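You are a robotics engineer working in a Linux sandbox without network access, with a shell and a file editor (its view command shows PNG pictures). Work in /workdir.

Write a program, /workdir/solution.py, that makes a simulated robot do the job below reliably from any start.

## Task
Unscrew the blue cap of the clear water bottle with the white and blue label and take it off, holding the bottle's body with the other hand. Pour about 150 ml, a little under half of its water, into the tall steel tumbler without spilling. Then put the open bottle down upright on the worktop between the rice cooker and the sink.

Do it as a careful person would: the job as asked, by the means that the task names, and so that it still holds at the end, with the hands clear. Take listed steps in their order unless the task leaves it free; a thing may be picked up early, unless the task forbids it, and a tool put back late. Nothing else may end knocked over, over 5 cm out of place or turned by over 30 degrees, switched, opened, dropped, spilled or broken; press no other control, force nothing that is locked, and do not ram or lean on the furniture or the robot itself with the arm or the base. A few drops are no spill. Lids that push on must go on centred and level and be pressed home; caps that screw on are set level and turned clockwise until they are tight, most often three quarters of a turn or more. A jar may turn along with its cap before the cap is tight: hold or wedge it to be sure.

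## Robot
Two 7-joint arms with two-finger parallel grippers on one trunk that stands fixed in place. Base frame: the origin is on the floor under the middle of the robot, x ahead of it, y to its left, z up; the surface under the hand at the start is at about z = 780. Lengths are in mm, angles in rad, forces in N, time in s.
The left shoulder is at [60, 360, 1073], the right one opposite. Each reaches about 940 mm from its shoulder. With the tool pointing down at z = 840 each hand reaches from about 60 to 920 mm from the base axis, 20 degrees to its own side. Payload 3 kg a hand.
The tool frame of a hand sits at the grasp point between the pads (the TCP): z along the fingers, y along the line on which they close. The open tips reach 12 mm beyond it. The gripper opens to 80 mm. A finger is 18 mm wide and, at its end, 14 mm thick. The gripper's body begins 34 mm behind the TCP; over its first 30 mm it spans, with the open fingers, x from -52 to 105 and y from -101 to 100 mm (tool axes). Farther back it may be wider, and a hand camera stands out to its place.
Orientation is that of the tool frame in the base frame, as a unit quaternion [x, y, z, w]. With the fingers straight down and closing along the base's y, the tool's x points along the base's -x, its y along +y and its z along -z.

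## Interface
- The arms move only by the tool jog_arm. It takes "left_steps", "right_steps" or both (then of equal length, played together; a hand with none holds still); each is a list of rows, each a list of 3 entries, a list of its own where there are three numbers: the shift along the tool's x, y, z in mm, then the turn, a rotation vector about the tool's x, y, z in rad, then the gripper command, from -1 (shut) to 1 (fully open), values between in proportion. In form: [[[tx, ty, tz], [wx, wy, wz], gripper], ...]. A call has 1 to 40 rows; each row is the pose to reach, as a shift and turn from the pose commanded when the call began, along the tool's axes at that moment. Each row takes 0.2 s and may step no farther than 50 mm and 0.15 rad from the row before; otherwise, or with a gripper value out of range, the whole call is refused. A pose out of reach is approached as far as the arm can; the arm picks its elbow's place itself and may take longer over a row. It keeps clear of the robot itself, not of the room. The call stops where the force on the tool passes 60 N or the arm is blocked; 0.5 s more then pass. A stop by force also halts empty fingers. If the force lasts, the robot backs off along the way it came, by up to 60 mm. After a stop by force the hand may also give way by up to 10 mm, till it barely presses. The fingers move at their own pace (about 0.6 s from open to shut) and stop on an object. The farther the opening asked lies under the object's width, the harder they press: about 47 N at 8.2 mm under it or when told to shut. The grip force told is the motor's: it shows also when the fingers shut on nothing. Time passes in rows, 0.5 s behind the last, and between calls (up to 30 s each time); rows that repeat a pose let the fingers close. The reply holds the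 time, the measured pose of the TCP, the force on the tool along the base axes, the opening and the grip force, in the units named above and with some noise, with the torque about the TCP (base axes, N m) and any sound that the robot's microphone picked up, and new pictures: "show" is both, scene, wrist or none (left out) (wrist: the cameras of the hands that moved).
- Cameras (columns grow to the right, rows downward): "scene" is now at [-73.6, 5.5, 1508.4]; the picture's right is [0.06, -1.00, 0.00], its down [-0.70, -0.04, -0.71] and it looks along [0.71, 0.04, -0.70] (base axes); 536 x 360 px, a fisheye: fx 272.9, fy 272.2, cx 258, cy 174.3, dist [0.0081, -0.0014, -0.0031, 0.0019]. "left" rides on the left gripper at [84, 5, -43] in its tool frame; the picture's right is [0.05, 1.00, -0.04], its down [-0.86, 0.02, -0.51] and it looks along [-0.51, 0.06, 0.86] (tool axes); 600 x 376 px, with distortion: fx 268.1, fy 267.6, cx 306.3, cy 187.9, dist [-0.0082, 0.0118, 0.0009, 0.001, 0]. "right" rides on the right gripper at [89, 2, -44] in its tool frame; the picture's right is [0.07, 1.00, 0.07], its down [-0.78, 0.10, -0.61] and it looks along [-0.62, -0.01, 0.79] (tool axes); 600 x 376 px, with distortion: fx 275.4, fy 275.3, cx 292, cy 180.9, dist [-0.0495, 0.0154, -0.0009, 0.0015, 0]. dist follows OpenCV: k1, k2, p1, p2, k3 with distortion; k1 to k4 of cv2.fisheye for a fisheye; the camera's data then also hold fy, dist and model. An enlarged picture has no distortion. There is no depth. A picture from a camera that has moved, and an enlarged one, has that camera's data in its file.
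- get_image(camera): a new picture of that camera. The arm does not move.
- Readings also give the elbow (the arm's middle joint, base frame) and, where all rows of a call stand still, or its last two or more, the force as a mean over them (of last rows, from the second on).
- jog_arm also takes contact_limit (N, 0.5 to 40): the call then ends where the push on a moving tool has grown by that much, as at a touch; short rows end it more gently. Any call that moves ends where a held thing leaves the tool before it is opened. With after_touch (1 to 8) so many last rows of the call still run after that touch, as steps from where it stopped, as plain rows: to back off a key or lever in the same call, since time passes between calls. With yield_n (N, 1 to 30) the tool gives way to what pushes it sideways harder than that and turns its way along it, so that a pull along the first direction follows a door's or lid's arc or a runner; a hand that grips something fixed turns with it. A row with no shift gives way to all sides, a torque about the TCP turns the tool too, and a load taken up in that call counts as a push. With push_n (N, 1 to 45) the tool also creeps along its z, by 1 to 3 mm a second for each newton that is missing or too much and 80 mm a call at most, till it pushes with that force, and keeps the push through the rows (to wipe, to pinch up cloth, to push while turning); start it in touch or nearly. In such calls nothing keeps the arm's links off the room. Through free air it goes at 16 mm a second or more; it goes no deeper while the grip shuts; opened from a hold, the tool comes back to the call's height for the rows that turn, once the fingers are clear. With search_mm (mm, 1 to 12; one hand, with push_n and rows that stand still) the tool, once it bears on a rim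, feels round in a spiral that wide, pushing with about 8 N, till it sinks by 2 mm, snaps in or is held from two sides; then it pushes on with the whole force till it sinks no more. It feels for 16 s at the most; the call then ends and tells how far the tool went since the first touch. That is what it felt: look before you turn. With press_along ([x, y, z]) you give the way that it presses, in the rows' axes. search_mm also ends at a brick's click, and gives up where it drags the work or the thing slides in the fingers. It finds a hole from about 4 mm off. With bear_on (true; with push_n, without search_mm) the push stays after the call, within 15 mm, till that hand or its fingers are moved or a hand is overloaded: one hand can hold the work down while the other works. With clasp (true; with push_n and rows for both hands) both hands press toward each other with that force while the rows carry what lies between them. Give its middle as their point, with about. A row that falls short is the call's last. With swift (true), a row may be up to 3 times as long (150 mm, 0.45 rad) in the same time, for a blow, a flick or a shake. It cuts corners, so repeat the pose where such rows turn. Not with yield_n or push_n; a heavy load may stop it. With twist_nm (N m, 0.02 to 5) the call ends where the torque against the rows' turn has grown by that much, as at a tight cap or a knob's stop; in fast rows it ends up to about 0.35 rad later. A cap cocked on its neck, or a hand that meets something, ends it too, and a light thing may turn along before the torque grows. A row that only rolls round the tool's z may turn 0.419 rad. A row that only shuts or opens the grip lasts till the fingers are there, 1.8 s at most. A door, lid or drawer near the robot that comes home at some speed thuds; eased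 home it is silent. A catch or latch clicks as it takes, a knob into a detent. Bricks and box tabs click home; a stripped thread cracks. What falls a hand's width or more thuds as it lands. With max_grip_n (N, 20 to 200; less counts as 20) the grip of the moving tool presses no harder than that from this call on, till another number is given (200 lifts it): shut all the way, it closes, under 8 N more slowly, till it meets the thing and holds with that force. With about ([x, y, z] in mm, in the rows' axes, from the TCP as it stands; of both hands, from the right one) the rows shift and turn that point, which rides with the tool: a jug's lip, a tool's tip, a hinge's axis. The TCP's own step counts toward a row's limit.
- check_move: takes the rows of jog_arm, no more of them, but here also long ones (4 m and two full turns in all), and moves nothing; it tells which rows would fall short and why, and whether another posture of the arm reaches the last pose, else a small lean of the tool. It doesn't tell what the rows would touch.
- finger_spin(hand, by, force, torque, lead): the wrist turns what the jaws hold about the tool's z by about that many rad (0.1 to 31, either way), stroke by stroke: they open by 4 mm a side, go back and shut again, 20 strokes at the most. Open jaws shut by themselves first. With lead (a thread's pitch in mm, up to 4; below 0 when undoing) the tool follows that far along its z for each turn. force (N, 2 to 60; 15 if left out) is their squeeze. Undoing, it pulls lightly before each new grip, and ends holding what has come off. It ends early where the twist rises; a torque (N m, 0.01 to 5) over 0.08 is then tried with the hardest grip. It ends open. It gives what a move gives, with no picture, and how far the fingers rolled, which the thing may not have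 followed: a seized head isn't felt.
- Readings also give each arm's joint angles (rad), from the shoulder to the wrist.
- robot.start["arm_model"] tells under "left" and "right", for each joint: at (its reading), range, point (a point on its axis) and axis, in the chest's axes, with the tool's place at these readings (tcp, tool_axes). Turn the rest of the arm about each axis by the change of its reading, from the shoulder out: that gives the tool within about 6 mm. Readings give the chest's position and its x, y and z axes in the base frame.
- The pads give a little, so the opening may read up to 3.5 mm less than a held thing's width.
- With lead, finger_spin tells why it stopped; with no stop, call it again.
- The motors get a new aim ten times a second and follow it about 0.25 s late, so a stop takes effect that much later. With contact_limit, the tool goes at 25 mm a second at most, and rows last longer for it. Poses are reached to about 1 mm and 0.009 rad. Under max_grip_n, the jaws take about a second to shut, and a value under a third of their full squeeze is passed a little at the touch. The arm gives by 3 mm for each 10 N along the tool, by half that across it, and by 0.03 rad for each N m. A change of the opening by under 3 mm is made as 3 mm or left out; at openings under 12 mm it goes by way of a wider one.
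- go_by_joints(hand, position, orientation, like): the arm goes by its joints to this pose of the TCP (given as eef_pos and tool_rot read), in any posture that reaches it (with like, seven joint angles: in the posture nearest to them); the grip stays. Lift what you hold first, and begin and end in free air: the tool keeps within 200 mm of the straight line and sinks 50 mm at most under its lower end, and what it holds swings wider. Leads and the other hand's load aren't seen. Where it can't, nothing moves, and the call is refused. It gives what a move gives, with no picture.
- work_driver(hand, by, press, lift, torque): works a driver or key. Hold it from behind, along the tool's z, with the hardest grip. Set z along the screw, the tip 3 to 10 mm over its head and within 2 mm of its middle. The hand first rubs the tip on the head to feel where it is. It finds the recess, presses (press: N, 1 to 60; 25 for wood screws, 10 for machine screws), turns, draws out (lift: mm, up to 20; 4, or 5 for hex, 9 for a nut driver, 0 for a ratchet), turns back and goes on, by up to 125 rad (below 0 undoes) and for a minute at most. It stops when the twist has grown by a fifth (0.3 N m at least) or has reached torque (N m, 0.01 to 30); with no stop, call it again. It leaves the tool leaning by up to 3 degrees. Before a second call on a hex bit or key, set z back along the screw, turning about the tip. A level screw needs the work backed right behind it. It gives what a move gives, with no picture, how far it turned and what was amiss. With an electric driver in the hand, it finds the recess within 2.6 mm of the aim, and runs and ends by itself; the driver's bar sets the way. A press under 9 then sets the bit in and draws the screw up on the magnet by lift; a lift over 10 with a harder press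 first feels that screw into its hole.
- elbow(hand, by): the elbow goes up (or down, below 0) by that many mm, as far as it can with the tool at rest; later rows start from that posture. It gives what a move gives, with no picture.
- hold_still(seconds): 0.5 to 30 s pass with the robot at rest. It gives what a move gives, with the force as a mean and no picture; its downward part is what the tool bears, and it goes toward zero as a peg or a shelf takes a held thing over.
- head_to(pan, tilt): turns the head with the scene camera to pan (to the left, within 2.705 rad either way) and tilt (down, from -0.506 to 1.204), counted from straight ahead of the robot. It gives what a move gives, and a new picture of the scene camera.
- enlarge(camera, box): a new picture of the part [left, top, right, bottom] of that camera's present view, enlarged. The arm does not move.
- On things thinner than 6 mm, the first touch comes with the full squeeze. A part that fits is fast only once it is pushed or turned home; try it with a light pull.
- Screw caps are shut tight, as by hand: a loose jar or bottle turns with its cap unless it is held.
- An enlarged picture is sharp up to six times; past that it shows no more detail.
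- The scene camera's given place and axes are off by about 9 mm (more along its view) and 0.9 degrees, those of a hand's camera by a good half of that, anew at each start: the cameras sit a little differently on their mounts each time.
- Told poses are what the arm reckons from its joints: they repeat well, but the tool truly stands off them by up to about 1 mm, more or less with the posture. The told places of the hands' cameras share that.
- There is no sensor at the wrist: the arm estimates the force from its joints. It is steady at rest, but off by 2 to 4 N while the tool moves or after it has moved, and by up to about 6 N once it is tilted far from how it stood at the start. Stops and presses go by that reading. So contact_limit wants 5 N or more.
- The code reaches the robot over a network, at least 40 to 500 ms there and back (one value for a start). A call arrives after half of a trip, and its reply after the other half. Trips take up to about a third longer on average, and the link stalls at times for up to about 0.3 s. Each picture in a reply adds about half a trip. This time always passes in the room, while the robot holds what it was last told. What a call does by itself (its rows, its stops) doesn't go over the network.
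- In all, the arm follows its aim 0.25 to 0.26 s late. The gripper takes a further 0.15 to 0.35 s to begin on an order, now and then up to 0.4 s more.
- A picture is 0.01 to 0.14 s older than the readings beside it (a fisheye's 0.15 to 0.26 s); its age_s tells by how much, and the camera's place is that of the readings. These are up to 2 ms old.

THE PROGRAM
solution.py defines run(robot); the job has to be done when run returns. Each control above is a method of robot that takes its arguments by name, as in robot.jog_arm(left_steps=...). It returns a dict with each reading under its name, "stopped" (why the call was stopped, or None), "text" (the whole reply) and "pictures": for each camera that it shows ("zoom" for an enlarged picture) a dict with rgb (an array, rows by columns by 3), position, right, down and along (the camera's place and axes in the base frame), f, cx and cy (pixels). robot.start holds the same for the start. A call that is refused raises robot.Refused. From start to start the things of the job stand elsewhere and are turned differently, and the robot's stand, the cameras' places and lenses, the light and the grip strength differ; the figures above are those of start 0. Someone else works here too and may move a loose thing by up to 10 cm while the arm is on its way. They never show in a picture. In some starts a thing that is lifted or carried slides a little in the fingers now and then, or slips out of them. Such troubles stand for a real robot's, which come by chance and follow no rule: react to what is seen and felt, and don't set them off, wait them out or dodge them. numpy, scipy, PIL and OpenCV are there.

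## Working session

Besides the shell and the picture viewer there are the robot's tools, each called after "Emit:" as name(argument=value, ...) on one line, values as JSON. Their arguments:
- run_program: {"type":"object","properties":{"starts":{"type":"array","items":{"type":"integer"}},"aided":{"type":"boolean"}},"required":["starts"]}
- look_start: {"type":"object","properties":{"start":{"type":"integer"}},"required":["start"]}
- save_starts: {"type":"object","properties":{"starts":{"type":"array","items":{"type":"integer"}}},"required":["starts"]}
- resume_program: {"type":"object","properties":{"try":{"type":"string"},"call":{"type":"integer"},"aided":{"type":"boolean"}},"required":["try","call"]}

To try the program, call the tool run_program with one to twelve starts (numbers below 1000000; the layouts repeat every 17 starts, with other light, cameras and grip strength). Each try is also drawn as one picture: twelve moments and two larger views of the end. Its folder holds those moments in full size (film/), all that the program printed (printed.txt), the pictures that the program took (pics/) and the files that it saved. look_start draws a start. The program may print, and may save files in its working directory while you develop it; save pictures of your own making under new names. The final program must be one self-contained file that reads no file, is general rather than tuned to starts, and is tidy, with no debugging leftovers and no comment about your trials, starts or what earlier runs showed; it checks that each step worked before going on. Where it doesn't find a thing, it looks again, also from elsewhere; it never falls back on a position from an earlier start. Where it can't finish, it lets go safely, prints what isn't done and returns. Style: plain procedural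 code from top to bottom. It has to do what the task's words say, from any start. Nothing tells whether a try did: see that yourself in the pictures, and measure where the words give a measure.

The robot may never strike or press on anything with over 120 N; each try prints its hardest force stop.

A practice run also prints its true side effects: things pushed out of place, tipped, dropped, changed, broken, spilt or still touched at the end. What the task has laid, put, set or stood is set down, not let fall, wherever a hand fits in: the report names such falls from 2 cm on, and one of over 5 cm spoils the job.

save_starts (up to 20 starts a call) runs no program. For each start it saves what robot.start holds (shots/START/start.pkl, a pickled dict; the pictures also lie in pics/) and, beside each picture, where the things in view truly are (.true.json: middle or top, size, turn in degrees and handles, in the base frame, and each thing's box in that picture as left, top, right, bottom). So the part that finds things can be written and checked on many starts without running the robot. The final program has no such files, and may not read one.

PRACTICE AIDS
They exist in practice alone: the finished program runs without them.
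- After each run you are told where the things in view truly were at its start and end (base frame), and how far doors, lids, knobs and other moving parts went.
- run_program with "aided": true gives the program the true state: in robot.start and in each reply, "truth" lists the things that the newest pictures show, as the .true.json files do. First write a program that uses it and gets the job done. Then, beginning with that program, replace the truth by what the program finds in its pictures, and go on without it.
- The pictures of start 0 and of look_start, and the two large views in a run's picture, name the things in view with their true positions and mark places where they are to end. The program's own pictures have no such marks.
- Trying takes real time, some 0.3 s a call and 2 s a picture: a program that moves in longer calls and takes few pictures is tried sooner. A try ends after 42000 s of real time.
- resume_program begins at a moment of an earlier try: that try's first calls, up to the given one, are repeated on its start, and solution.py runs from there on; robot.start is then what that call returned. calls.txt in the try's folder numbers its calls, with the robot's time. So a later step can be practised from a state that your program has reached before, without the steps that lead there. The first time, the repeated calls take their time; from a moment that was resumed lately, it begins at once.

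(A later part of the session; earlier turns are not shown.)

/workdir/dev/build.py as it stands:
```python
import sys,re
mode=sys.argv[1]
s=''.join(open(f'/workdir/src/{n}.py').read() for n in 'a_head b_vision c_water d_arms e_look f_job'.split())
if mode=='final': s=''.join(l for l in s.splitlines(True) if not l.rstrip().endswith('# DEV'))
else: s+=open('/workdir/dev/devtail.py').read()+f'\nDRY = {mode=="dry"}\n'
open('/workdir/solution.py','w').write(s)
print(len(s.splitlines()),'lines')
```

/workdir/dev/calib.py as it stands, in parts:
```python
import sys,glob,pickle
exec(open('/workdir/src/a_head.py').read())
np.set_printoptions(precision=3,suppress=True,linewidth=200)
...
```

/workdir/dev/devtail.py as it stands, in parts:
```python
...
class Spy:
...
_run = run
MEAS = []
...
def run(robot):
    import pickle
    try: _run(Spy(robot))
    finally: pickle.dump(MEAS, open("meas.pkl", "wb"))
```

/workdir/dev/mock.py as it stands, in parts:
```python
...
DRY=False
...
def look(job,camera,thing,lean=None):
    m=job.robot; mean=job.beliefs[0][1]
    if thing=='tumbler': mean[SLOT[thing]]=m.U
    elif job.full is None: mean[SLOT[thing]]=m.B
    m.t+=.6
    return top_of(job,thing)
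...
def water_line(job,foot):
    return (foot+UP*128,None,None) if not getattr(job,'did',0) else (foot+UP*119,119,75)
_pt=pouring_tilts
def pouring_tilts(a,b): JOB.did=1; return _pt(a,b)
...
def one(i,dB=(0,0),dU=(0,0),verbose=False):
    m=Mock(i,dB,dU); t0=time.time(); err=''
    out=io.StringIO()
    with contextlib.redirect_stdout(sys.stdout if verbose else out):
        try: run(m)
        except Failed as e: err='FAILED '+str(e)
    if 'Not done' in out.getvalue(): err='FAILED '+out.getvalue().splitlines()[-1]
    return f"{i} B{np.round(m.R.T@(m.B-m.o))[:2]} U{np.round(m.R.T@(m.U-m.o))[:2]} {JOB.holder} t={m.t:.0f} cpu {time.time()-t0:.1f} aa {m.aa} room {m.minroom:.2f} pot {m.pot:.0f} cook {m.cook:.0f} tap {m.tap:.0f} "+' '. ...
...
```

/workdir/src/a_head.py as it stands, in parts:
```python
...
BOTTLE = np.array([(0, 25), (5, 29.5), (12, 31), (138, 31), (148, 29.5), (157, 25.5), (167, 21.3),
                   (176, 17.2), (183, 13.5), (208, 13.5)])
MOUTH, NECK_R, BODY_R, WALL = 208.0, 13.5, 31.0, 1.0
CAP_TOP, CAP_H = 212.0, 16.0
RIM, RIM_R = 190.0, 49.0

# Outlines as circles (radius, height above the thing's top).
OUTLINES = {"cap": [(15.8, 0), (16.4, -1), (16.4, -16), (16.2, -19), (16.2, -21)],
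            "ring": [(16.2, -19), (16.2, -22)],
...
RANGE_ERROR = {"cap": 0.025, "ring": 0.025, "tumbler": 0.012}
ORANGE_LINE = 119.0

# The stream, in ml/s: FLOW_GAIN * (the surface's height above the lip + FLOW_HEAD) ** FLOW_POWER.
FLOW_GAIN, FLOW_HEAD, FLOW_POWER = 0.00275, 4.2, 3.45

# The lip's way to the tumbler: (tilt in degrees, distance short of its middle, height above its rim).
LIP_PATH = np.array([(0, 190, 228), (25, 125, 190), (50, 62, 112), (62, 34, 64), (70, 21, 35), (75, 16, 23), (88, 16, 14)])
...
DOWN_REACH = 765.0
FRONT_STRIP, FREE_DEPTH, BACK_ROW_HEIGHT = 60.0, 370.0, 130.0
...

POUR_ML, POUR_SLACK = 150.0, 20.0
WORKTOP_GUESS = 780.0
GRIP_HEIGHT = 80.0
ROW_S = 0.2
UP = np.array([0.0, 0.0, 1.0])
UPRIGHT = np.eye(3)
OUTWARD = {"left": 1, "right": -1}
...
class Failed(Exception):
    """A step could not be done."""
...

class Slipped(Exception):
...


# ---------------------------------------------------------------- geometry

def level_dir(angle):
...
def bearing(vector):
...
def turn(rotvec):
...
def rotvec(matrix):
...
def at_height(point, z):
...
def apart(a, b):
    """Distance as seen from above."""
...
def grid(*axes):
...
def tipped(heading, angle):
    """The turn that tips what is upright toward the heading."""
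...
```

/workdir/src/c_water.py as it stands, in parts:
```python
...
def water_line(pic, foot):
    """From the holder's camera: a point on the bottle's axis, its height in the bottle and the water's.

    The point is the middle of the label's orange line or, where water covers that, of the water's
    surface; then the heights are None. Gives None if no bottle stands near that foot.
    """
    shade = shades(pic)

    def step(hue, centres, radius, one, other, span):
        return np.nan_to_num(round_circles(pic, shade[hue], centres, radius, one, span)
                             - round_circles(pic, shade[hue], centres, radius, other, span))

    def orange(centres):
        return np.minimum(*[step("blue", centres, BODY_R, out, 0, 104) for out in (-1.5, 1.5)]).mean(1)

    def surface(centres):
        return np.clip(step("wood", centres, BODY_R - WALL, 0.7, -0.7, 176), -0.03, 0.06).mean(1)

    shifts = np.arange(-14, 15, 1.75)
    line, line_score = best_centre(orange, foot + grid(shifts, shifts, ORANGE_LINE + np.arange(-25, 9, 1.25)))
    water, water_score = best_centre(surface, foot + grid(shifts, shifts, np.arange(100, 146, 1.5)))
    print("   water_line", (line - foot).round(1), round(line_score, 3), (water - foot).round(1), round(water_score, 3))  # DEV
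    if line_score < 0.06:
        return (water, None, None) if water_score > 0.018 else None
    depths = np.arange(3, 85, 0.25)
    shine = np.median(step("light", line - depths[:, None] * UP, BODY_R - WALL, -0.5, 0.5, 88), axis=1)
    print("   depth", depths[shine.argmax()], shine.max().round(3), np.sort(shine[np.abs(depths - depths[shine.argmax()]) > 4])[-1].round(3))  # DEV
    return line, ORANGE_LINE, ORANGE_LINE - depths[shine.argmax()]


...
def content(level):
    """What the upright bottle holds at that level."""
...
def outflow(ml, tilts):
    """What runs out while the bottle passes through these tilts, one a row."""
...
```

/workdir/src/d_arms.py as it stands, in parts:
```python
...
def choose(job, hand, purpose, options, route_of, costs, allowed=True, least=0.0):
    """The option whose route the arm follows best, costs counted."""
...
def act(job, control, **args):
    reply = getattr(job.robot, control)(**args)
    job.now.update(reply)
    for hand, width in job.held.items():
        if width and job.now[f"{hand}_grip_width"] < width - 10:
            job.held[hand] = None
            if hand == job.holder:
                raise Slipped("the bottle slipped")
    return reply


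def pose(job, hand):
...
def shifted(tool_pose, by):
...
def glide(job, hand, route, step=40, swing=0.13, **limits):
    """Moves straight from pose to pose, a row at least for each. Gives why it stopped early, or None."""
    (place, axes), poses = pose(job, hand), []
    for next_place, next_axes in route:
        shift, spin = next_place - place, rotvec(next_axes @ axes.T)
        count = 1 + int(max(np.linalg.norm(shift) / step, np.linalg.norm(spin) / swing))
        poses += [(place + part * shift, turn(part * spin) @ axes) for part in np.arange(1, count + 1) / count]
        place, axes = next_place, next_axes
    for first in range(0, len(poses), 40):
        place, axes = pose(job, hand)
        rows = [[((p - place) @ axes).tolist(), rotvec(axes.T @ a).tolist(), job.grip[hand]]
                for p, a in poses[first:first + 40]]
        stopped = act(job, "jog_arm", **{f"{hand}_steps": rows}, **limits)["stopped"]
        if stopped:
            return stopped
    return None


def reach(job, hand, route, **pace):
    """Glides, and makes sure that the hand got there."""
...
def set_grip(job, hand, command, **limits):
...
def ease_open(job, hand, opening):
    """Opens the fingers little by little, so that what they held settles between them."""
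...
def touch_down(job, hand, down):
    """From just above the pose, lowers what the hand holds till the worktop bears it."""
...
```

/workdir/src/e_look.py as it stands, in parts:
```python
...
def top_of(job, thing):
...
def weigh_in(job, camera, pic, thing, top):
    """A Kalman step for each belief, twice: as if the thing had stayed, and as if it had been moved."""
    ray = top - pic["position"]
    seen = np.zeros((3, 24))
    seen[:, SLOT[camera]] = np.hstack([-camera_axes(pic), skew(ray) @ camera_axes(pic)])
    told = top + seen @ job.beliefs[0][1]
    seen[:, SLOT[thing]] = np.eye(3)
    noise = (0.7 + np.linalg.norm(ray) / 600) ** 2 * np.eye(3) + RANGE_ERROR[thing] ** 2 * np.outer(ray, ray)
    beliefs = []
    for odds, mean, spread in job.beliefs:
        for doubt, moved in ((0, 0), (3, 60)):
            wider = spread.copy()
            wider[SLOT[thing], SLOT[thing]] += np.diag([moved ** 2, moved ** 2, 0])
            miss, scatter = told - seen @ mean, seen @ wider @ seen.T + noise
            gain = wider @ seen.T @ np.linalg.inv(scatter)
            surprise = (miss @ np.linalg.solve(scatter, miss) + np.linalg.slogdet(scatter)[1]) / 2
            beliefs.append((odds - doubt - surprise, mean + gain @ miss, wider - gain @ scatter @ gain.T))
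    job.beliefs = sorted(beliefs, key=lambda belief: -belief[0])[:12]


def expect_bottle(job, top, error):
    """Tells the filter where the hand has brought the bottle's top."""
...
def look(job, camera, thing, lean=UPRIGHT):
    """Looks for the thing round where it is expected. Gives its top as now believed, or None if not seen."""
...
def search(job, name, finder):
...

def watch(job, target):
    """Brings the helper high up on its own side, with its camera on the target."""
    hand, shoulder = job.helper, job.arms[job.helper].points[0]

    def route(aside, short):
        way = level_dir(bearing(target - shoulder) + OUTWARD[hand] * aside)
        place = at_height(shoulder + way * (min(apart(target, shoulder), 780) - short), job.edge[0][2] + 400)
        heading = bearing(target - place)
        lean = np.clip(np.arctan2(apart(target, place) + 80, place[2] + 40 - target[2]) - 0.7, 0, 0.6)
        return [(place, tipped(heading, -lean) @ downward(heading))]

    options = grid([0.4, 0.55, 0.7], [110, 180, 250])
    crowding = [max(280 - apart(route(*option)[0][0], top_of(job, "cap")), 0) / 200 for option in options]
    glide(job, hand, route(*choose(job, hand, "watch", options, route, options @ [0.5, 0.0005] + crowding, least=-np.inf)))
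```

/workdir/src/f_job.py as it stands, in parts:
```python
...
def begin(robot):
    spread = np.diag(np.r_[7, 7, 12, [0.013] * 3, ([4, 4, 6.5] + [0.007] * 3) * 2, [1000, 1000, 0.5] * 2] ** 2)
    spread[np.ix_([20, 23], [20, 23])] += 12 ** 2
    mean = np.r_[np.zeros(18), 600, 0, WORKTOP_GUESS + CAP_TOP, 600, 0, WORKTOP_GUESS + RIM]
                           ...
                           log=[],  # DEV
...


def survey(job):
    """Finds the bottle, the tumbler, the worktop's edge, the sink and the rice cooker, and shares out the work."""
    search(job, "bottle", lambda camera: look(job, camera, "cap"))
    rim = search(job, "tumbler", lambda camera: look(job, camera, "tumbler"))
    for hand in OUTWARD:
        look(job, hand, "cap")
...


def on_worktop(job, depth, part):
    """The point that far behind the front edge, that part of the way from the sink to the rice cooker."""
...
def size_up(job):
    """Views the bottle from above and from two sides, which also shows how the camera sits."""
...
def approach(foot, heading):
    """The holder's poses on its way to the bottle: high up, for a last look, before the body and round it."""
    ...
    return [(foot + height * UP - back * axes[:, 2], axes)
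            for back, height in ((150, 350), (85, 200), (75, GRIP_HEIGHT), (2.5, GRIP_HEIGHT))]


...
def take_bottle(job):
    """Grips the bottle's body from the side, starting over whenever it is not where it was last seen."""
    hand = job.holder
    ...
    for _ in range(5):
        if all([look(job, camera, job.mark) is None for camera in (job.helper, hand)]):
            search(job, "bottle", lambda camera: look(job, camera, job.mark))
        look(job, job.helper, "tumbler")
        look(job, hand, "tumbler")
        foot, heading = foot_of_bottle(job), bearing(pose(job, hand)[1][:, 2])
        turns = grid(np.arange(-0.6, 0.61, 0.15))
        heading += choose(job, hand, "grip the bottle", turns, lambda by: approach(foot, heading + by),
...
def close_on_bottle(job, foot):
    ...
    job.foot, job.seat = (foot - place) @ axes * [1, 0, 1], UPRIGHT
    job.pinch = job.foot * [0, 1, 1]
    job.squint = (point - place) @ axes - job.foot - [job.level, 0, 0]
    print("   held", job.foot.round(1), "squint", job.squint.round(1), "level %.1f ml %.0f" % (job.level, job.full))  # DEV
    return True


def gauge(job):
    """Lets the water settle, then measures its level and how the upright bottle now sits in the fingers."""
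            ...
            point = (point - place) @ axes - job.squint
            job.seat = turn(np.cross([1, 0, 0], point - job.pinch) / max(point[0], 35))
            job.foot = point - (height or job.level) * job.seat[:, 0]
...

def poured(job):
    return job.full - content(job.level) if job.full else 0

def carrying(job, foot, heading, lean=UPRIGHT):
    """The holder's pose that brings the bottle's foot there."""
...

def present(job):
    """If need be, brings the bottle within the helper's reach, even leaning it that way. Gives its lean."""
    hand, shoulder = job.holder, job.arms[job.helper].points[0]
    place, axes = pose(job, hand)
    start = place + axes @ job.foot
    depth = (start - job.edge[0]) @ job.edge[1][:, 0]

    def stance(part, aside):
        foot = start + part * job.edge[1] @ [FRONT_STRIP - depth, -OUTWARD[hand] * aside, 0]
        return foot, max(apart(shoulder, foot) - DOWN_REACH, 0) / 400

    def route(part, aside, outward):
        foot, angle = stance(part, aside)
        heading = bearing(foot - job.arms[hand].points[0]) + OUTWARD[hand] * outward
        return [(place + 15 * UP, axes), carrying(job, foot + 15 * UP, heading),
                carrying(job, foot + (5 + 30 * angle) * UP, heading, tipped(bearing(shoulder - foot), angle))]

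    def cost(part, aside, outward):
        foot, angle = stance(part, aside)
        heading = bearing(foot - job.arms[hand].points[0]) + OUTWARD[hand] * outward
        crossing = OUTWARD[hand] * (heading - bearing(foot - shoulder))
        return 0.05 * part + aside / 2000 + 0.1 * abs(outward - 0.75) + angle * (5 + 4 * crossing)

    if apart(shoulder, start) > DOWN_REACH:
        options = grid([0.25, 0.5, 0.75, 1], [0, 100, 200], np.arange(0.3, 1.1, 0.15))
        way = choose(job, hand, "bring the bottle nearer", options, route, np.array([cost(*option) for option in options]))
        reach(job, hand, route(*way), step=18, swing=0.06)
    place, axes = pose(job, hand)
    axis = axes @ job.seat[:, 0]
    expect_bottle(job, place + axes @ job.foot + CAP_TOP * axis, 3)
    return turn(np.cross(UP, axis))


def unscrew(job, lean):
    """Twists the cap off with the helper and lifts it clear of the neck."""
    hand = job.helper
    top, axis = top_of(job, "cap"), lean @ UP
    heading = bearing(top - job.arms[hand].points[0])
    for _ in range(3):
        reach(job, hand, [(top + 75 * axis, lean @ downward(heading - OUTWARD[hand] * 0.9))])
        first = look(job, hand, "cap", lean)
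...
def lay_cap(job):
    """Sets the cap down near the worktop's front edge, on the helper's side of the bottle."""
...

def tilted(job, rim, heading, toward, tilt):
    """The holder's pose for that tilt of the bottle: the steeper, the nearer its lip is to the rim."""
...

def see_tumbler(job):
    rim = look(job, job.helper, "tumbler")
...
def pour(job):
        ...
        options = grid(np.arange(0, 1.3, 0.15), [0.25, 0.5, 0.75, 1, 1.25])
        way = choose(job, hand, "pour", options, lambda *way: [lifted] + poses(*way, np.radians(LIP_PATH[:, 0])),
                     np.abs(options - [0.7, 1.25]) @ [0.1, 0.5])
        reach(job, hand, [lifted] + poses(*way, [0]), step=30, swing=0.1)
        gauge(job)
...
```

View /workdir/pics/m.png

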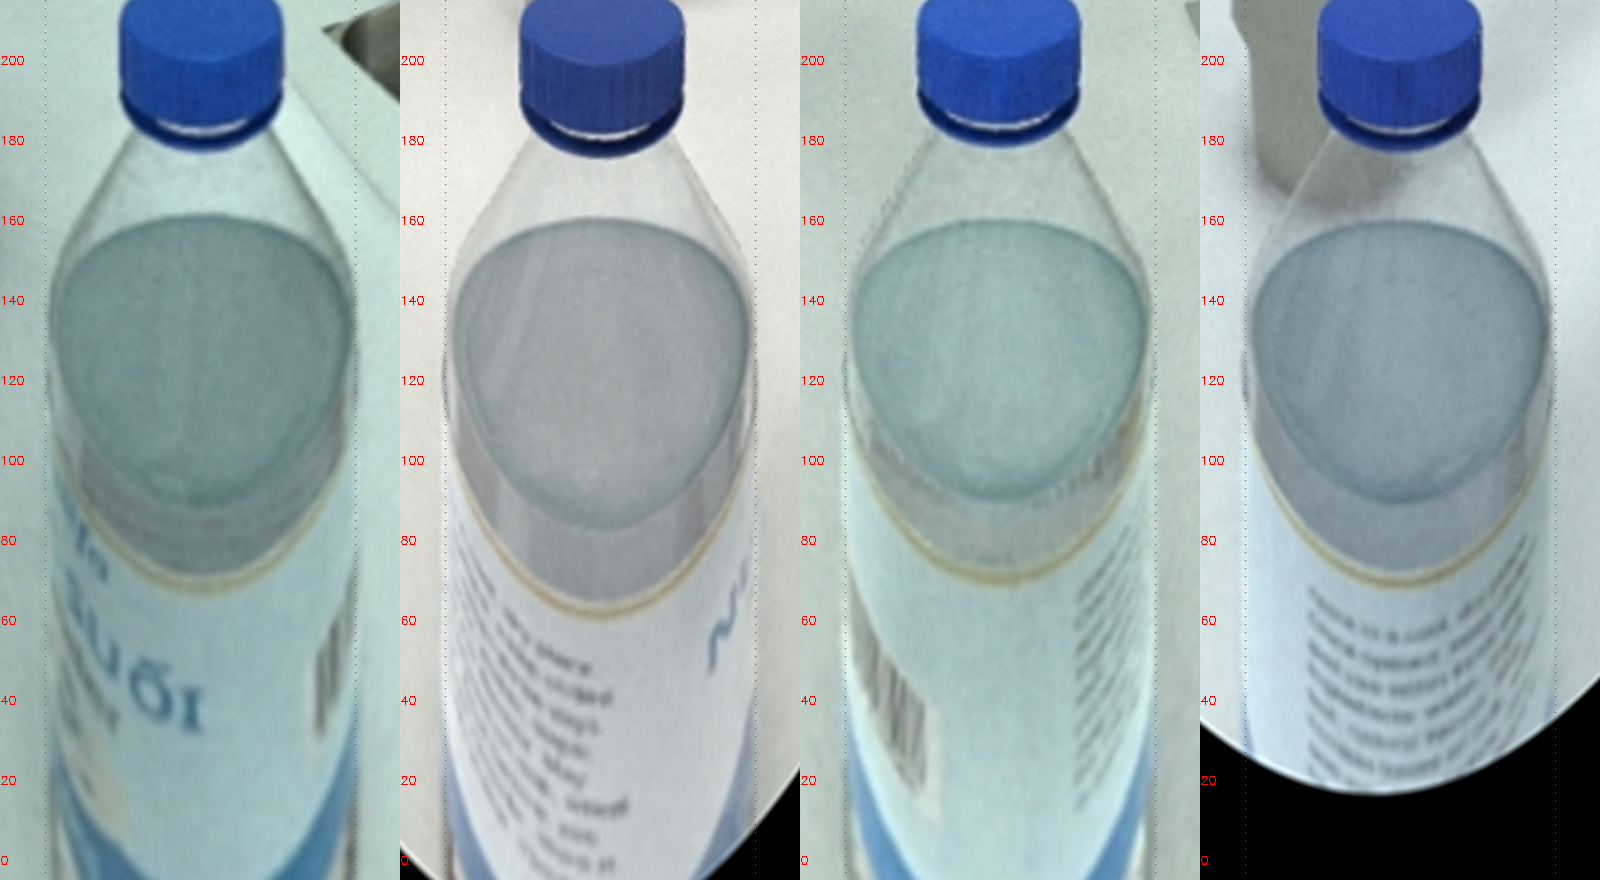

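```bash
cd /workdir; cat > dev/ed.py <<'E'
def sub(p,*pairs):
    s=open(p).read()
    for a,b in pairs:
        assert s.count(a)==1,(p,a,s.count(a))
        s=s.replace(a,b)
    open(p,'w').write(s)
def between(p,a,b,new):
    s=open(p).read(); i=s.index(a); j=s.index(b,i) if b else len(s)
    open(p,'w').write(s[:i]+new+s[j:])
E
python3 - <<'E'
import sys; sys.path.insert(0,'dev')
from ed import *
between('src/a_head.py','OUTLINES = {','ORANGE_LINE','''OUTLINES = {"cap": [(15.6, 0), (16.2, -1), (16.2, -16), (16, -19), (16, -21)],
            "ring": [(15.5, -19.5), (15.5, -22.4)],
            "tumbler": [(47.4, 0)]}

''')
sub('src/a_head.py',("ORANGE_LINE = 119.0\n\n",""),("CAP_TOP, CAP_H = 212.0, 16.0\n","CAP_TOP, CAP_H = 212.0, 16.0\nORANGE_LINE, WATER_R = 120.0, 29.6\n"),
("GRIP_HEIGHT = 80.0","GRIP_HEIGHT, GRIP_AHEAD = 80.0, 2.5"),("POUR_ML, POUR_SLACK = 150.0, 20.0","POUR_ML, POUR_SLACK = 150.0, 15.0"),
('''class Slipped(Exception):
    """The bottle has left the holder's fingers."""


''',''))
sub('src/d_arms.py',('raise Slipped("the bottle slipped")','raise Failed("the bottle slipped out of the fingers")'))
sub('src/e_look.py',("(0.7 + np.linalg.norm(ray) / 600) ** 2 * np.eye(3) + RANGE_ERROR[thing] ** 2 * np.outer(ray, ray)","(0.7 + np.linalg.norm(ray) / 800) ** 2 * np.eye(3) + 0.012 ** 2 * np.outer(ray, ray)"))
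sub('src/c_water.py',('centres, BODY_R - WALL, 0.7','centres, WATER_R, 0.7'),('UP, BODY_R - WALL, -0.5','UP, WATER_R, -0.5'))
f='src/f_job.py'
sub(f,("np.r_[7, 7, 12, [0.013] * 3, ([4, 4, 6.5] + [0.007] * 3) * 2,","np.r_[5, 5, 10, [0.012] * 3, ([3.5, 3.5, 6] + [0.006] * 3) * 2,"),
("(2.5, GRIP_HEIGHT)","(GRIP_AHEAD, GRIP_HEIGHT)"),
('''holder="left", helper="right", mark="cap", cap_place=np.zeros(3), full=None, level=None, standing=False)''',
'''holder="left", helper="right", between=None, mark="cap", cap_place=np.zeros(3),
                           full=None, level=None, extra_tilt=0.0, standing=False)'''),
('''    job.pinch = job.foot * [0, 1, 1]
    job.squint = (point - place) @ axes - job.foot - [job.level, 0, 0]
''','''    job.squint = (at_height(point, place[2]) - place) @ axes - job.foot * [0, 0, 1]
'''),
("job.seat = turn(np.cross([1, 0, 0], point - job.pinch) / max(point[0], 35))","job.seat = turn([0, 0, point[1] / max(point[0], 35)])"),
('''def poured(job):''','''def well_held(job):
    return abs(job.foot[0] + GRIP_HEIGHT) < 20 and abs(job.foot[2] - GRIP_AHEAD) < 6


def poured(job):'''),
('''def present(job):''','''def put_down(job, foot, heading):
    """From a little above, stands the bottle there and backs away. Tells if it is then seen standing."""
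    hand = job.holder
    with suppress(Failed):
        gauge(job)
    down = carrying(job, foot, heading)
    reach(job, hand, [shifted(down, 14 * UP)], step=12)
    touch_down(job, hand, down)
    ease_open(job, hand, 80)
    _, near, before, _ = approach(foot, heading)
    reach(job, hand, [before], step=15)
    reach(job, hand, [near, shifted(near, 60 * UP - 50 * level_dir(heading))])
    expect_bottle(job, foot + CAP_TOP * UP, 5)
    return apart(see(job, job.mark, [hand]), foot) < 40


def present(job):'''))
between(f,'def present(job):','def unscrew','''def present(job):
    """If need be, brings the bottle within the helper's reach, even leaning it that way. Gives its lean."""
    hand, shoulder = job.holder, job.arms[job.helper].points[0]
    place, axes = pose(job, hand)
    start = place + axes @ job.foot
    depth = (start - job.edge[0]) @ job.edge[1][:, 0]

    def stance(part, aside, outward):
        foot = start + part * job.edge[1] @ [FRONT_STRIP - depth, -OUTWARD[hand] * aside, 0]
        heading = bearing(foot - job.arms[hand].points[0]) + OUTWARD[hand] * outward
        return foot, heading, tipped(bearing(shoulder - foot), max(apart(shoulder, foot) - DOWN_REACH, 0) / 400)

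    def route(*way):
        foot, heading, lean = stance(*way)
        return [(place + 30 * UP, axes), carrying(job, foot + 30 * UP, heading), carrying(job, foot, heading, lean)]

    def cost(part, aside, outward):
        foot, heading, lean = stance(part, aside, outward)
        crossing = OUTWARD[hand] * (heading - bearing(foot - shoulder))
        return 0.05 * part + aside / 2000 + 0.1 * abs(outward - 0.75) + np.linalg.norm(rotvec(lean)) * (5 + 4 * crossing)

    foot, lean = start, UPRIGHT
    if apart(shoulder, start) > DOWN_REACH + 10:
        options = grid([0.25, 0.5, 0.75, 1], [0, 100, 200, 280], np.arange(0.3, 1.1, 0.15))
        way = choose(job, hand, "bring the bottle nearer", options, route, np.array([cost(*way) for way in options]))
        foot, heading, lean = stance(*way)
        reach(job, hand, route(*way)[:2], step=18, swing=0.06)
        gauge(job)
        if not well_held(job):
            put_down(job, foot, heading)
            raise Failed("the bottle slid in the fingers")
        foot = foot + BOTTLE[0, 1] * np.linalg.norm(rotvec(lean)) * UP
        down = carrying(job, foot, heading, lean)
        reach(job, hand, [shifted(down, 14 * UP)], step=12, swing=0.06)
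        touch_down(job, hand, down)
    expect_bottle(job, foot + CAP_TOP * lean @ UP, 3)
    return lean


''')
between(f,'def see_tumbler',None,'''def tip_out(job, poses):
    """Tips out what is missing, less so at first, and learns from the new level how much steeper to go."""
    before = content(job.level)
    caution = 0 if job.extra_tilt else 5 + 6 * abs(job.foot[2] - GRIP_AHEAD)
    tilts = pouring_tilts(before, POUR_ML - poured(job) - caution)
    print("   tilts", np.degrees(tilts).round(1).tolist(), "caution", caution, "extra", job.extra_tilt)  # DEV
    if DRY: job.full += 150; tilts = np.radians([52, 52])  # DEV
    try:
        reach(job, job.holder, poses(np.linspace(np.radians(50), tilts[0] - 0.04, 6)[1:]))
        reach(job, job.holder, poses(tilts + job.extra_tilt))
    finally:
        reach(job, job.holder, poses(np.radians([50, 25, 10, 3, 0])), swing=0.1)
    gauge(job)
    extras = np.linspace(-0.06, 0.06, 60)
    job.extra_tilt += min(extras, key=lambda extra: abs(before - outflow(before, tilts - extra) - content(job.level)))


def pour(job):
    """Pours till the level in the bottle shows that enough is in the tumbler, or the grip has become poor."""
    hand = job.holder
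    watch(job, top_of(job, "tumbler"))
    look(job, job.helper, "tumbler")
    for _ in range(6):
        rim = top_of(job, "tumbler")
        place, axes = pose(job, hand)
        lifted = carrying(job, at_height(place + axes @ job.foot, rim[2] + 20), bearing(axes[:, 2]))
        ahead = bearing(rim - job.arms[hand].points[0])

        def poses(outward, inward, tilts):
            heading = ahead + OUTWARD[hand] * outward
            return [tilted(job, heading, heading - OUTWARD[hand] * inward, tilt) for tilt in tilts]

        options = grid(np.arange(0, 1.3, 0.15), [0.25, 0.5, 0.75, 1, 1.25])
        way = choose(job, hand, "pour", options, lambda *way: [lifted] + poses(*way, np.radians(LIP_PATH[:, 0])),
                     np.abs(options - [0.7, 1.25]) @ [0.1, 0.5])
        reach(job, hand, [lifted] + poses(*way, [0]), step=30, swing=0.1)
        gauge(job)
        if enough(job) or not well_held(job):
            return
        if apart(see(job, "tumbler", OUTWARD), rim) > 10:
            continue
        reach(job, hand, poses(*way, np.radians([25, 50])), swing=0.1)
        way_back = poses(*way, np.radians([25, 0]))
        look(job, job.helper, "tumbler")
        if apart(top_of(job, "tumbler"), rim) > 10:
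            reach(job, hand, way_back, swing=0.1)
            continue
        tip_out(job, lambda tilts: poses(*way, tilts))
        if enough(job):
            return


def stand_bottle(job):
    """Stands the bottle on the worktop between the sink and the rice cooker."""
    hand = job.holder
    look(job, job.helper, "tumbler")
    place, axes = pose(job, hand)

    def stance(depth, part, outward):
        foot = on_worktop(job, depth, part)
        return foot, bearing(foot - job.arms[hand].points[0]) + OUTWARD[hand] * outward

    def route(*way):
        foot, heading = stance(*way)
        feet = [foot + height * UP for height in (RIM + 20, 45, 0)]
        return [lifted(job)] + [carrying(job, above, heading) for above in feet] + approach(foot, heading)[2:0:-1]

    options = grid([110, 150, 190, 230], np.arange(0.2, 0.81, 0.1), [0.3, 0.6, 0.9, 1.2])
    places = np.array([stance(*way)[0] for way in options])
    free = (apart(places, top_of(job, "tumbler")) > 130) & (apart(places, job.cap_place) > 90)
    costs = np.abs(options - [170, 0.5, 0.7]) @ [0.001, 0.8, 0.1]
    way = choose(job, hand, "stand the bottle down", options, route, costs, free)
    reach(job, hand, route(*way)[:3], step=30, swing=0.1)
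    job.standing = put_down(job, *stance(*way))


def work(job):
    """Does what is left of the job, in its order."""
    if job.between is None:
        survey(job)
        size_up(job)
    if not job.held[job.holder] and not (job.standing and enough(job)):
        take_bottle(job)
    if job.mark == "cap":
        unscrew(job, present(job))
    with suppress(NoWay):
        lay_cap(job)
    if not enough(job):
        pour(job)
    lay_cap(job)
    stand_bottle(job)


def back_off(job):
    """Opens the empty hands that are at the bottle and draws them back."""
    for hand in OUTWARD:
        place, axes = pose(job, hand)
        if not job.held[hand] and (job.grip[hand] < 1 or apart(place, top_of(job, "cap")) < 50):
            set_grip(job, hand, 1)
            glide(job, hand, [(place - 75 * axes[:, 2], axes)], step=15)


def undone(job):
    steps = {"the cap is not off": job.mark == "ring",
             "the cap is not set down": not job.held[job.helper],
             f"about {poured(job):.0f} ml are poured, not {POUR_ML:.0f}": abs(poured(job) - POUR_ML) < 2 * POUR_SLACK,
             "the bottle does not stand between the rice cooker and the sink": job.standing}
    return [step for step, done in steps.items() if not done]


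def run(robot):
    job = begin(robot)
    for _ in range(5):
        try:
            work(job)
        except (Failed, robot.Refused) as trouble:
            print(f"Letting go: {trouble}.")
            for let_go in (back_off, lay_cap, stand_bottle):
                with suppress(Failed, robot.Refused):
                    let_go(job)
        if job.standing and enough(job) and not job.held[job.helper]:
            break
    print("Not done: " + "; ".join(undone(job)) + "." if undone(job) else f"Done: poured about {poured(job):.0f} ml.")
''')
between(f,'def tilted','def tip_out','''def lifted(job):
    """The holder's pose with the bottle upright where it is, and higher than the tumbler."""
    place, axes = pose(job, job.holder)
    return carrying(job, at_height(place + axes @ job.foot, top_of(job, "tumbler")[2] + 20), bearing(axes[:, 2]))


def tilted(job, heading, toward, tilt):
    """The holder's pose for that tilt of the bottle: the steeper, the nearer its lip is to the rim."""
    short, back, height = (np.interp(np.degrees(tilt), LIP_PATH[:, 0], LIP_PATH[:, k]) for k in (1, 2, 3))
    lean = tipped(toward, tilt)
    lip = top_of(job, "tumbler") - short * level_dir(toward) - back * level_dir(heading) + height * UP
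    return carrying(job, lip - lean @ (MOUTH * UP + NECK_R * level_dir(toward)), heading, lean)


''')
sub(f,('''        place, axes = pose(job, hand)
        lifted = carrying(job, at_height(place + axes @ job.foot, rim[2] + 20), bearing(axes[:, 2]))
''',''),("lambda *way: [lifted] +","lambda *way: [lifted(job)] +"),("reach(job, hand, [lifted] +","reach(job, hand, [lifted(job)] +"),
('''    look(job, job.helper, "tumbler")
    place, axes = pose(job, hand)

    def stance(depth''','''    if not job.held[hand]:
        return
    look(job, job.helper, "tumbler")

    def stance(depth'''),
('''    hand, shoulder = job.helper, job.arms[job.helper].points[0]

    def route(part, lean''','''    hand, shoulder = job.helper, job.arms[job.helper].points[0]
    if not job.held[hand]:
        return

    def route(part, lean'''),
('''        if all([look(job, camera, job.mark) is None for camera in (job.helper, hand)]):
            search(job, "bottle", lambda camera: look(job, camera, job.mark))
''','''        see(job, job.mark, OUTWARD)
'''),
('''    search(job, "bottle", lambda camera: look(job, camera, "cap"))
    rim = search(job, "tumbler", lambda camera: look(job, camera, "tumbler"))
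''','''    see(job, "cap")
    rim = see(job, "tumbler")
'''),
('''def carrying(''','''def enough(job):
    return poured(job) > POUR_ML - POUR_SLACK


def carrying('''))
between('src/a_head.py',"# The lip's way","# Balls",'''# The lip's way to the tumbler: (tilt in degrees, short of its middle, drawn back along the tool, above its rim).
LIP_PATH = np.array([(0, 190, 80, 228), (25, 125, 40, 190), (50, 62, 0, 112), (62, 34, 0, 64),
                     (70, 21, 0, 35), (75, 16, 0, 23), (88, 16, 0, 14)])

''')
sub('src/e_look.py',('''def watch(''','''def see(job, thing, cameras=()):
    """The thing's top, after a look with each of these cameras or, if none shows it, a search."""
    if all([look(job, camera, thing) is None for camera in cameras]):
        search(job, "open bottle" if thing == "ring" else thing, lambda camera: look(job, camera, thing))
    return top_of(job, thing)


def watch('''))
sub('dev/devtail.py',('''    try: _run(Spy(robot))
    finally: pickle.dump(MEAS, open("meas.pkl", "wb"))''','''    import contextlib
    with open("log.txt", "w", buffering=1) as log:
        try:
            with contextlib.redirect_stdout(log): _run(Spy(robot))
        finally: pickle.dump(MEAS, open("meas.pkl", "wb"))
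    print("".join(l for l in open("log.txt") if l.startswith(("Done", "Not done", "Letting"))))'''))
sub('dev/mock.py',("if 'Not done' in out.getvalue(): err='FAILED '+out.getvalue().splitlines()[-1]","if 'Letting' in out.getvalue() or 'Not done' in out.getvalue(): err='FAILED '+' '.join(l for l in out.getvalue().splitlines() if l[:3] in ('Let','Not','Don'))"),("(foot+UP*128,None,None)","(foot+UP*130,None,None)"),("elif job.full is None: mean","elif job.full is None: mean"))
E
python3 dev/mock.py | cut -c1-330 | head -5;  python3 dev/mock.py | grep -c FAILED; python3 dev/mock.py 1 170 > /tmp/mk.txt; grep FAILED /tmp/mk.txt | cut -c1-60,300-700; grep "^1 " /tmp/mk.txt | cut -c1-200
```

```text
0 B[  -3. -277.] U[ 123. -178.] right t=125 cpu 0.9 aa (44, 44) room 0.27 pot 226 cook 189 tap 229 watch:0.50 swing:0.50[0.75, 0.5] grip:0.50 bring:0.50[0.75, 0.0, 0.75] set:0.50[0.43, 0.0, -1.2] watch:0.50 pour:0.42[0.75, 1.25] stand:0.50[150.0, 0.5, 0.6] 
1 B[ -46. -310.] U[ 255. -116.] left t=130 cpu 1.1 aa (41, 46) room 0.25 pot 122 cook 338 tap 214 watch:0.50 swing:0.50[1.05, 0.5] grip:0.50 bring:0.47[1.0, 200.0, 0.45] set:-1.00[0.71, 0.0, 0.0] watch:0.50 pour:0.40[1.2, 1.25] set:0.32[-0.05, 0.3, -0.6] stand:0.49[150.0, 0.6, 1.2] 
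2 B[ -23. -284.] U[ 91. -65.] right t=125 cpu 0.9 aa (43, 44) room 0.27 pot 240 cook 313 tap 199 watch:0.50 swing:0.50[0.75, 0.5] grip:0.50 bring:0.50[1.0, 0.0, 0.6] set:0.44[0.39, 0.0, 0.0] watch:0.50 pour:0.42[0.75, 1.25] stand:0.50[110.0, 0.5, 0.6] 
3 B[ -41. -321.] U[  92. -167.] left t=118 cpu 0.8 aa (43, 37) room 0.25 pot 262 cook 335 tap 159 watch:0.50 swing:0.50[0.75, 0.5] grip:0.50 set:0.50[-0.21, 0.0, -1.2] watch:0.50 pour:0.42[0.75, 1.25] stand:0.50[150.0, 0.5, 0.6] 
4 B[ -47. -315.] U[ 142. -224.] left t=117 cpu 0.8 aa (43, 37) room 0.25 pot 259 cook 349 tap 116 watch:0.50 swing:0.50[0.75, 0.5] grip:0.50 set:0.50[-0.25, 0.0, -0.6] watch:0.50 pour:0.42[0.75, 1.25] stand:0.50[150.0, 0.5, 0.6] 
0
1 B[ -46. -310.] U[ 163. -100.] left t=129 cpu 1.1 aa (41, 46) room 0.25 pot 185 cook 418 tap 203 watch:0.50 swing:0.50[1.05, 0.5] grip:0.50 bring:0.47[1.0, 200.0, 0.45] set:-1.00[0.71, 0.0, 0.0] watc
1 B[  33. -259.] U[ 255. -116.] left t=130 cpu 1.1 aa (41, 46) room 0.25 pot 122 cook 338 tap 214 watch:0.50 swing:0.50[1.05, 0.5] grip:0.48 bring:0.46[1.0, 280.0, 0.45] set:-1.00[0.71, 0.0, 0.0] watc
1 B[ -60. -249.] U[ 255. -116.] left t=130 cpu 1.1 aa (41, 46) room 0.25 pot 122 cook 338 tap 214 watch:0.50 swing:0.50[1.05, 0.5] grip:0.48 bring:0.46[1.0, 280.0, 0.45] set:-1.00[0.71, 0.0, 0.0] watc
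1 B[ -46. -310.] U[164. -77.] left t=129 cpu 1.1 aa (41, 46) room 0.25 pot 185 cook 418 tap 212 watch:0.50 swing:0.50[1.05, 0.5] grip:0.50 bring:0.47[1.0, 200.0, 0.45] set:-1.00[0.71, 0.0, 0.0] watch:
1 B[ -46. -310.] U[340. -67.] left t=130 cpu 1.2 aa (41, 46) room 0.25 pot 90 cook 334 tap 240 watch:0.50 swing:0.50[1.05, 0.5] grip:0.50 bring:0.47[1.0, 200.0, 0.45] set:-1.00[0.71, 0.0, 0.0] watch:0
1 B[ -46. -310.] U[259. -40.] left t=130 cpu 1.1 aa (41, 46) room 0.25 pot 90 cook 334 tap 240 watch:0.50 swing:0.50[1.05, 0.5] grip:0.50 bring:0.47[1.0, 200.0, 0.45] set:-1.00[0.71, 0.0, 0.0] watch:0
1 B[-118. -336.] U[ 255. -116.] left t=130 cpu 1.1 aa (41, 46) room 0.25 pot 122 cook 338 tap 214 watch:0.50 swing:0.50[1.05, 0.5] grip:0.50 bring:0.46[1.0, 200.0, 0.45] set:-1.00[0.71, 0.0, 0.0] watc
1 B[ -46. -310.] U[219. -27.] left t=130 cpu 1.1 aa (41, 46) room 0.25 pot 90 cook 334 tap 239 watch:0.50 swing:0.50[1.05, 0.5] grip:0.50 bring:0.47[1.0, 200.0, 0.45] set:-1.00[0.71, 0.0, 0.0] watch:0
1 B[ -46. -310.] U[208. -37.] left t=129 cpu 1.1 aa (41, 46) room 0.25 pot 159 cook 379 tap 239 watch:0.50 swing:0.50[1.05, 0.5] grip:0.50 bring:0.47[1.0, 200.0, 0.45] set:-1.00[0.71, 0.0, 0.0] watch:
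1 B[   1. -242.] U[ 255. -116.] left t=130 cpu 1.1 aa (41, 46) room 0.25 pot 122 cook 338 tap 214 watch:0.50 swing:0.50[1.05, 0.5] grip:0.50 bring:0.46[1.0, 280.0, 0.45] set:-1.00[0.71, 0.0, 0.0] watc
```

```bash
cd /workdir; python3 dev/build.py wet
```

```text
1129 lines
```

Emit:
run_program(starts=[104,111,103], aided=true)

```text
start 104: the program ran to its end; ended at 181 s after 129 calls; force stops 0; side effects: none; picture: runs/013_start104/film.png
truly, at the start (base frame, mm): water bottle middle [700.0, -249.0, 890.0], turned 65.0 degrees; steel tumbler middle [925.0, -148.0, 881.0], turned -35.0 degrees; back worktop top [893.0, -40.0, 786.0], turned -128.0 degrees; water bottle cap middle [700.0, -249.0, 990.0], turned 65.0 degrees
truly, at the end (base frame, mm): water bottle middle [840.0, 17.0, 890.0], turned 127.0 degrees; steel tumbler middle [925.0, -148.0, 881.0], turned -35.0 degrees; back worktop top [893.0, -40.0, 786.0], turned -128.0 degrees; water bottle cap middle [749.0, -21.0, 794.0], turned 79.0 degrees
truly, parts that move: rice cooker cook lever slides from 0 (shut) to 16 (open) mm: -0 at the start, -0 to -0 on the way, -0 at the end
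Letting go: the bottle slid in the fingers.
Done: poured about 146 ml.

start 111: the program ran to its end; ended at 133 s after 108 calls; force stops 0; side effects: water/cap on the floor; water/cap was dropped, not set down; picture: runs/013_start111/film.png
truly, at the start (base frame, mm): water bottle middle [703.0, 20.0, 884.0], turned -8.0 degrees; steel tumbler middle [957.0, 93.0, 875.0], turned -84.0 degrees; back worktop top [738.0, 317.0, 780.0], turned -92.0 degrees; water bottle cap middle [703.0, 20.0, 984.0], turned -8.0 degrees
truly, at the end (base frame, mm): water bottle middle [702.0, 335.0, 884.0], turned 13.0 degrees; steel tumbler middle [957.0, 93.0, 875.0], turned -84.0 degrees; back worktop top [738.0, 317.0, 780.0], turned -92.0 degrees; dish cloth middle [580.0, -449.0, 775.0], its own corners [[520.0, -320.0, 734.0], [521.0, -579.0, 733.0], [672.0, -577.0, 783.0], [668.0, -316.0, 783.0]], 80% lying open
truly, parts that move: sink cupboard right door turns from 0 (shut) to 100 (open) degrees: 0 at the start, 0 to 0 on the way, 0 at the end; rice cooker cook lever slides from 0 (shut) to 16 (open) mm: -0 at the start, -0 to -0 on the way, -0 at the end
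Done: poured about 156 ml.

start 103: the program ran to its end; ended at 177 s after 129 calls; force stops 0; side effects: none; picture: runs/013_start103/film.png
truly, at the start (base frame, mm): water bottle middle [530.0, 468.0, 878.0], turned 75.0 degrees; steel tumbler middle [612.0, 816.0, 869.0], turned 159.0 degrees; back worktop top [348.0, 723.0, 774.0], turned -46.0 degrees; water bottle cap middle [530.0, 468.0, 978.0], turned 75.0 degrees
truly, at the end (base frame, mm): water bottle middle [344.0, 732.0, 878.0], turned 99.0 degrees; steel tumbler middle [612.0, 816.0, 869.0], turned 159.0 degrees; back worktop top [348.0, 723.0, 774.0], turned -46.0 degrees; water bottle cap middle [579.0, 289.0, 782.0], turned -107.0 degrees; dish cloth middle [780.0, 71.0, 769.0], its own corners [[647.0, 119.0, 728.0], [830.0, -63.0, 727.0], [935.0, 46.0, 777.0], [748.0, 227.0, 777.0]], 80% lying open
truly, parts that move: sink cupboard left door turns from 0 (shut) to 100 (open) degrees: 0 at the start, 0 to 0 on the way, 0 at the end; rice cooker cook lever slides from 0 (shut) to 16 (open) mm: -0 at the start, -0 to -0 on the way, -0 at the end
Letting go: the bottle slid in the fingers.
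Done: poured about 149 ml.
```

```bash
cd /workdir; python3 dev/lg.py 013_start111 54 66; for s in 104 111 103; do echo == $s; grep -E "gauge|depth|tilts|held|water_line" runs/013_start$s/log.txt | sed 's/tilts \[\([0-9.]*\),.*, \([0-9.]*\), [0-9.]*, [0-9.]*, [0-9.]*, [0-9.]*, [0-9.]*, [0-9.]*, [0-9.]*\]/tilts \1..\2/' | cut -c1-130; done
```

```text
#56 jog_arm right rows 5 t=31.3 [702.2, 19.6, 989.7] F [-1.1, -1.5, 3.3] w 51.9 0.1
#57 finger_spin right rows 0 t=57.3 [701.6, 18.9, 998.1] F [-0.4, 0.7, 3.1] w 31.9 22.2 ['fingers rolled: -7.679', 'strokes: 3', 'stopped: it has come off its thread and is still held']
T bottle [702, 19, 884] tilt 0 yaw -8.0
T bottle cap [703, 19, 993] tilt 1 yaw 69.0
#58 jog_arm right rows 6 t=59.1 [701.3, 18.9, 1073.2] F [1, -0.7, 1.8] w 31.9 23.3
T bottle cap [702, 19, 1068] tilt 1 yaw 69.0
#59 jog_arm right rows 10 t=61.6 [701.3, 19, 1073] F [1.7, -0.4, 2.1] w 31.9 22.9
T bottle cap [702, 18, 1068] tilt 2 yaw -128.0
choose set the cap down [-0.21 0. -0.6 ] ease 0.50 best 0.50
#60 jog_arm right rows 13 t=64.9 [586.9, -235.3, 809] F [-0.2, 0.3, 2.8] w 31.9 23.3
T bottle [702, 20, 884] tilt 0 yaw -8.0
T bottle cap [587, -236, 804] tilt 1 yaw -123.0
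#61 jog_arm right rows 12 t=67.0 [588, -235.4, 793.9] F [0.5, 0.3, 3.8] w 31.9 23.5 ["stopped in row 8 (right hand): touch
T bottle cap [589, -236, 789] tilt 1 yaw -123.0
#62 jog_arm right rows 2 t=68.4 [588, -235.4, 793.9] F [0.6, 0.3, 3.2] w 51.9 0.1
T bottle cap [581, -229, 789] tilt 1 yaw -123.0
#63 jog_arm right rows 6 t=70.1 [588.7, -237, 975.1] F [1.2, -0.3, 2.6] w 51.9 0.1
T bottle cap [582, -231, 970] tilt 1 yaw -123.0
choose watch [ 0.4 110. ] ease 0.50 best 0.50
#64 jog_arm right rows 7 t=72.1 [727.7, -314.2, 1175.9] F [0.6, 0.4, 2.2] w 79.9 0.1 ['heard: thud, thud, thud, thud']
T bottle [702, 19, 884] tilt 0 yaw -8.0
T bottle [702, 20, 884] tilt 0 yaw -8.0
look right tumbler guess [-11. 1. -0.] fit [-0.1 2.4 -0.8]
-> err [-1. -0.4 -0.1] sd [1.6 1.2 1.3]
choose pour [0.75 1.25] ease 0.43 best 0.50
== 104
   water_line [ 12.8  -7.2 122.3] 0.005 [ -0.3  -0.2 132.5] 0.049
   water_line [ 17.7 -11.4 119.3] 0.005 [  2.   -0.5 131.1] 0.039
   held [-80.5   0.    2.4] squint [-0.   0.1  1.9] level 131.1 ml 364
   water_line [ -5.6   1.8 113.7] 0.0 [11.4 -3.4 99.1] 0.041
   gauge [-112.5   -0.1   14.3] seat [0. 0. 0.] level 131.1 poured 0
   water_line [  8.6  -3.3 101.8] -0.001 [ -0.   -0.1 131.1] 0.041
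   gauge [-112.5   -0.    14.3] seat [0. 0. 0.] level 131.1 poured 0
   water_line [ 10.6 -10.2 122.5] 0.008 [ -0.4   0.1 132.9] 0.049
   water_line [ 10.9 -13.3 121.2] 0.006 [  1.1  -1.1 131.6] 0.04
   held [-80.7  -0.    2.2] squint [ 0.  -0.3  1.6] level 131.6 ml 364
   water_line [ 12.3  -4.8 122.7] 0.006 [  0.5  -0.6 131.6] 0.043
   gauge [-80.7  -0.2   2.2] seat [0.  0.  0.2] level 131.6 poured -2
#93 finger_spin left rows 0 t=118.7 real 93 [613.1, -176.0, 1007.4] q [ 0.66  0.8   0.19  1.05 -0.15  1.27  1.48] F [0.5, -0.7, -1
   water_line [ 12.1  -5.1 122.6] 0.006 [  0.3   0.1 131.6] 0.038
   gauge [-80.7   0.1   2.4] seat [ 0.   0.  -0.1] level 131.6 poured -2
   tilts 70.9..89.3 caution 5.851448093930791 extra 0.0
   water_line [  2.8  -2.2 118.2] 0.211 [ -0.8  -0.3 119.7] 0.048
   depth 40.5 0.101 0.043
   gauge [-82.5  -1.1   5.4] seat [0.  0.  0.8] level 79.5 poured 146
   water_line [ -0.3  -0.  120. ] 0.195 [ -4.6   0.9 121.6] 0.044
   depth 40.5 0.11 0.037
   gauge [-82.6  -0.6   5.6] seat [0.  0.  0.4] level 79.5 poured 146
== 111
   water_line [ 16.2   5.9 106.3] 0.001 [  0.4   0.4 131.4] 0.046
   water_line [ 14.6   7.3 109.6] 0.0 [  1.1   0.5 130.8] 0.041
   held [-79.4   0.    3.1] squint [ 0.  -0.8  1. ] level 130.8 ml 363
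#57 finger_spin right rows 0 t=57.3 real 69 [701.6, 18.9, 998.1] q [ 0.1   0.82  0.69  1.2  -0.52  1.29 -3.4 ] F [-0.4, 0.7, 3.1] 
   water_line [-14.2 -14.1  96.9] 0.0 [  0.    0.  131.2] 0.046
   gauge [-79.    0.    3.2] seat [ 0.  0. -0.] level 130.8 poured 0
   tilts 71.1..89.2 caution 8.932474126785518 extra 0.0
   water_line [  0.5   0.4 118.6] 0.185 [ -0.2   0.2 119.3] 0.035
   depth 36.5 0.125 0.067
   gauge [-80.4   0.3   3.8] seat [ 0.   0.  -0.2] level 83.5 poured 134
   water_line [ -0.2   0.1 120. ] 0.188 [ -1.3  -0.3 120.9] 0.036
   depth 36.5 0.129 0.064
   gauge [-80.4   0.6   4.3] seat [ 0.   0.  -0.4] level 83.5 poured 134
   tilts 78.2..87.5 caution 0 extra 0.007118644067796609
   water_line [ -0.7   0.1 119.4] 0.185 [ -3.2  -1.6 120.8] 0.038
   depth 44.5 0.145 0.062
   gauge [-81.1   0.8   4.6] seat [ 0.   0.  -0.6] level 75.5 poured 156
   water_line [ -0.5   0.2 120.1] 0.176 [ -1.3  -0.5 121.1] 0.034
   depth 44.5 0.126 0.042
   gauge [-81.    0.6   4.3] seat [ 0.   0.  -0.4] level 75.5 poured 156
== 103
   water_line [  1.8   7.1 114.9] 0.001 [  0.6  -0.  132. ] 0.036
   water_line [  4.2  12.8 122.1] 0.002 [  1.1   0.6 131.4] 0.035
   held [-80.3  -0.    2.3] squint [ 0.  -0.   0.8] level 131.4 ml 365
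   water_line [ 13.5   8.8 122.9] 0.007 [  2.5   0.8 101.2] 0.028
   gauge [-110.5   -1.     4.4] seat [0.  0.  0.6] level 131.4 poured 0
   water_line [ 12.1  -2.1 104.1] 0.001 [  0.9  -0.7 131.4] 0.028
   gauge [-110.5   -1.1    4.5] seat [0.  0.  0.6] level 131.4 poured 0
   water_line [  5.5 -13.9  96.2] 0.002 [  1.1   0.5 131.5] 0.036
   water_line [10.6 12.1 96. ] 0.0 [  1.6   0.9 130.9] 0.036
   held [-80.4  -0.    1.6] squint [0.  0.3 1.6] level 130.9 ml 365
   water_line [-9.2 -8.7 96.8] 0.001 [  0.1   0.8 130.9] 0.039
   gauge [-80.4   1.    1.1] seat [ 0.   0.  -0.7] level 130.9 poured 2
#94 finger_spin right rows 0 t=112.2 real 66 [584.9, 236.0, 997.4] q [ 0.35  1.03  0.96  1.04 -0.84  1.26 -3.31] F [0.7, 0.1, -1.2
   water_line [ -8.8 -14.1 112.4] 0.004 [ -0.5   2.1 123.2] 0.029
   gauge [-88.1   0.6   2.8] seat [ 0.   0.  -0.4] level 130.9 poured 2
   tilts 71.1..89.2 caution 6.622730512288825 extra 0.0
   water_line [  0.1   0.5 113.1] 0.154 [  1.   -1.3 114.7] 0.035
   depth 40.0 0.16 0.058
   gauge [-95.    1.9   3.4] seat [ 0.   0.  -1.3] level 80.0 poured 145
   water_line [ -0.2   0.1 120.3] 0.143 [  1.   -1.5 121.8] 0.034
   depth 41.25 0.116 0.044
   gauge [-94.7   2.8   3.3] seat [ 0.   0.  -1.9] level 78.8 poured 149
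```

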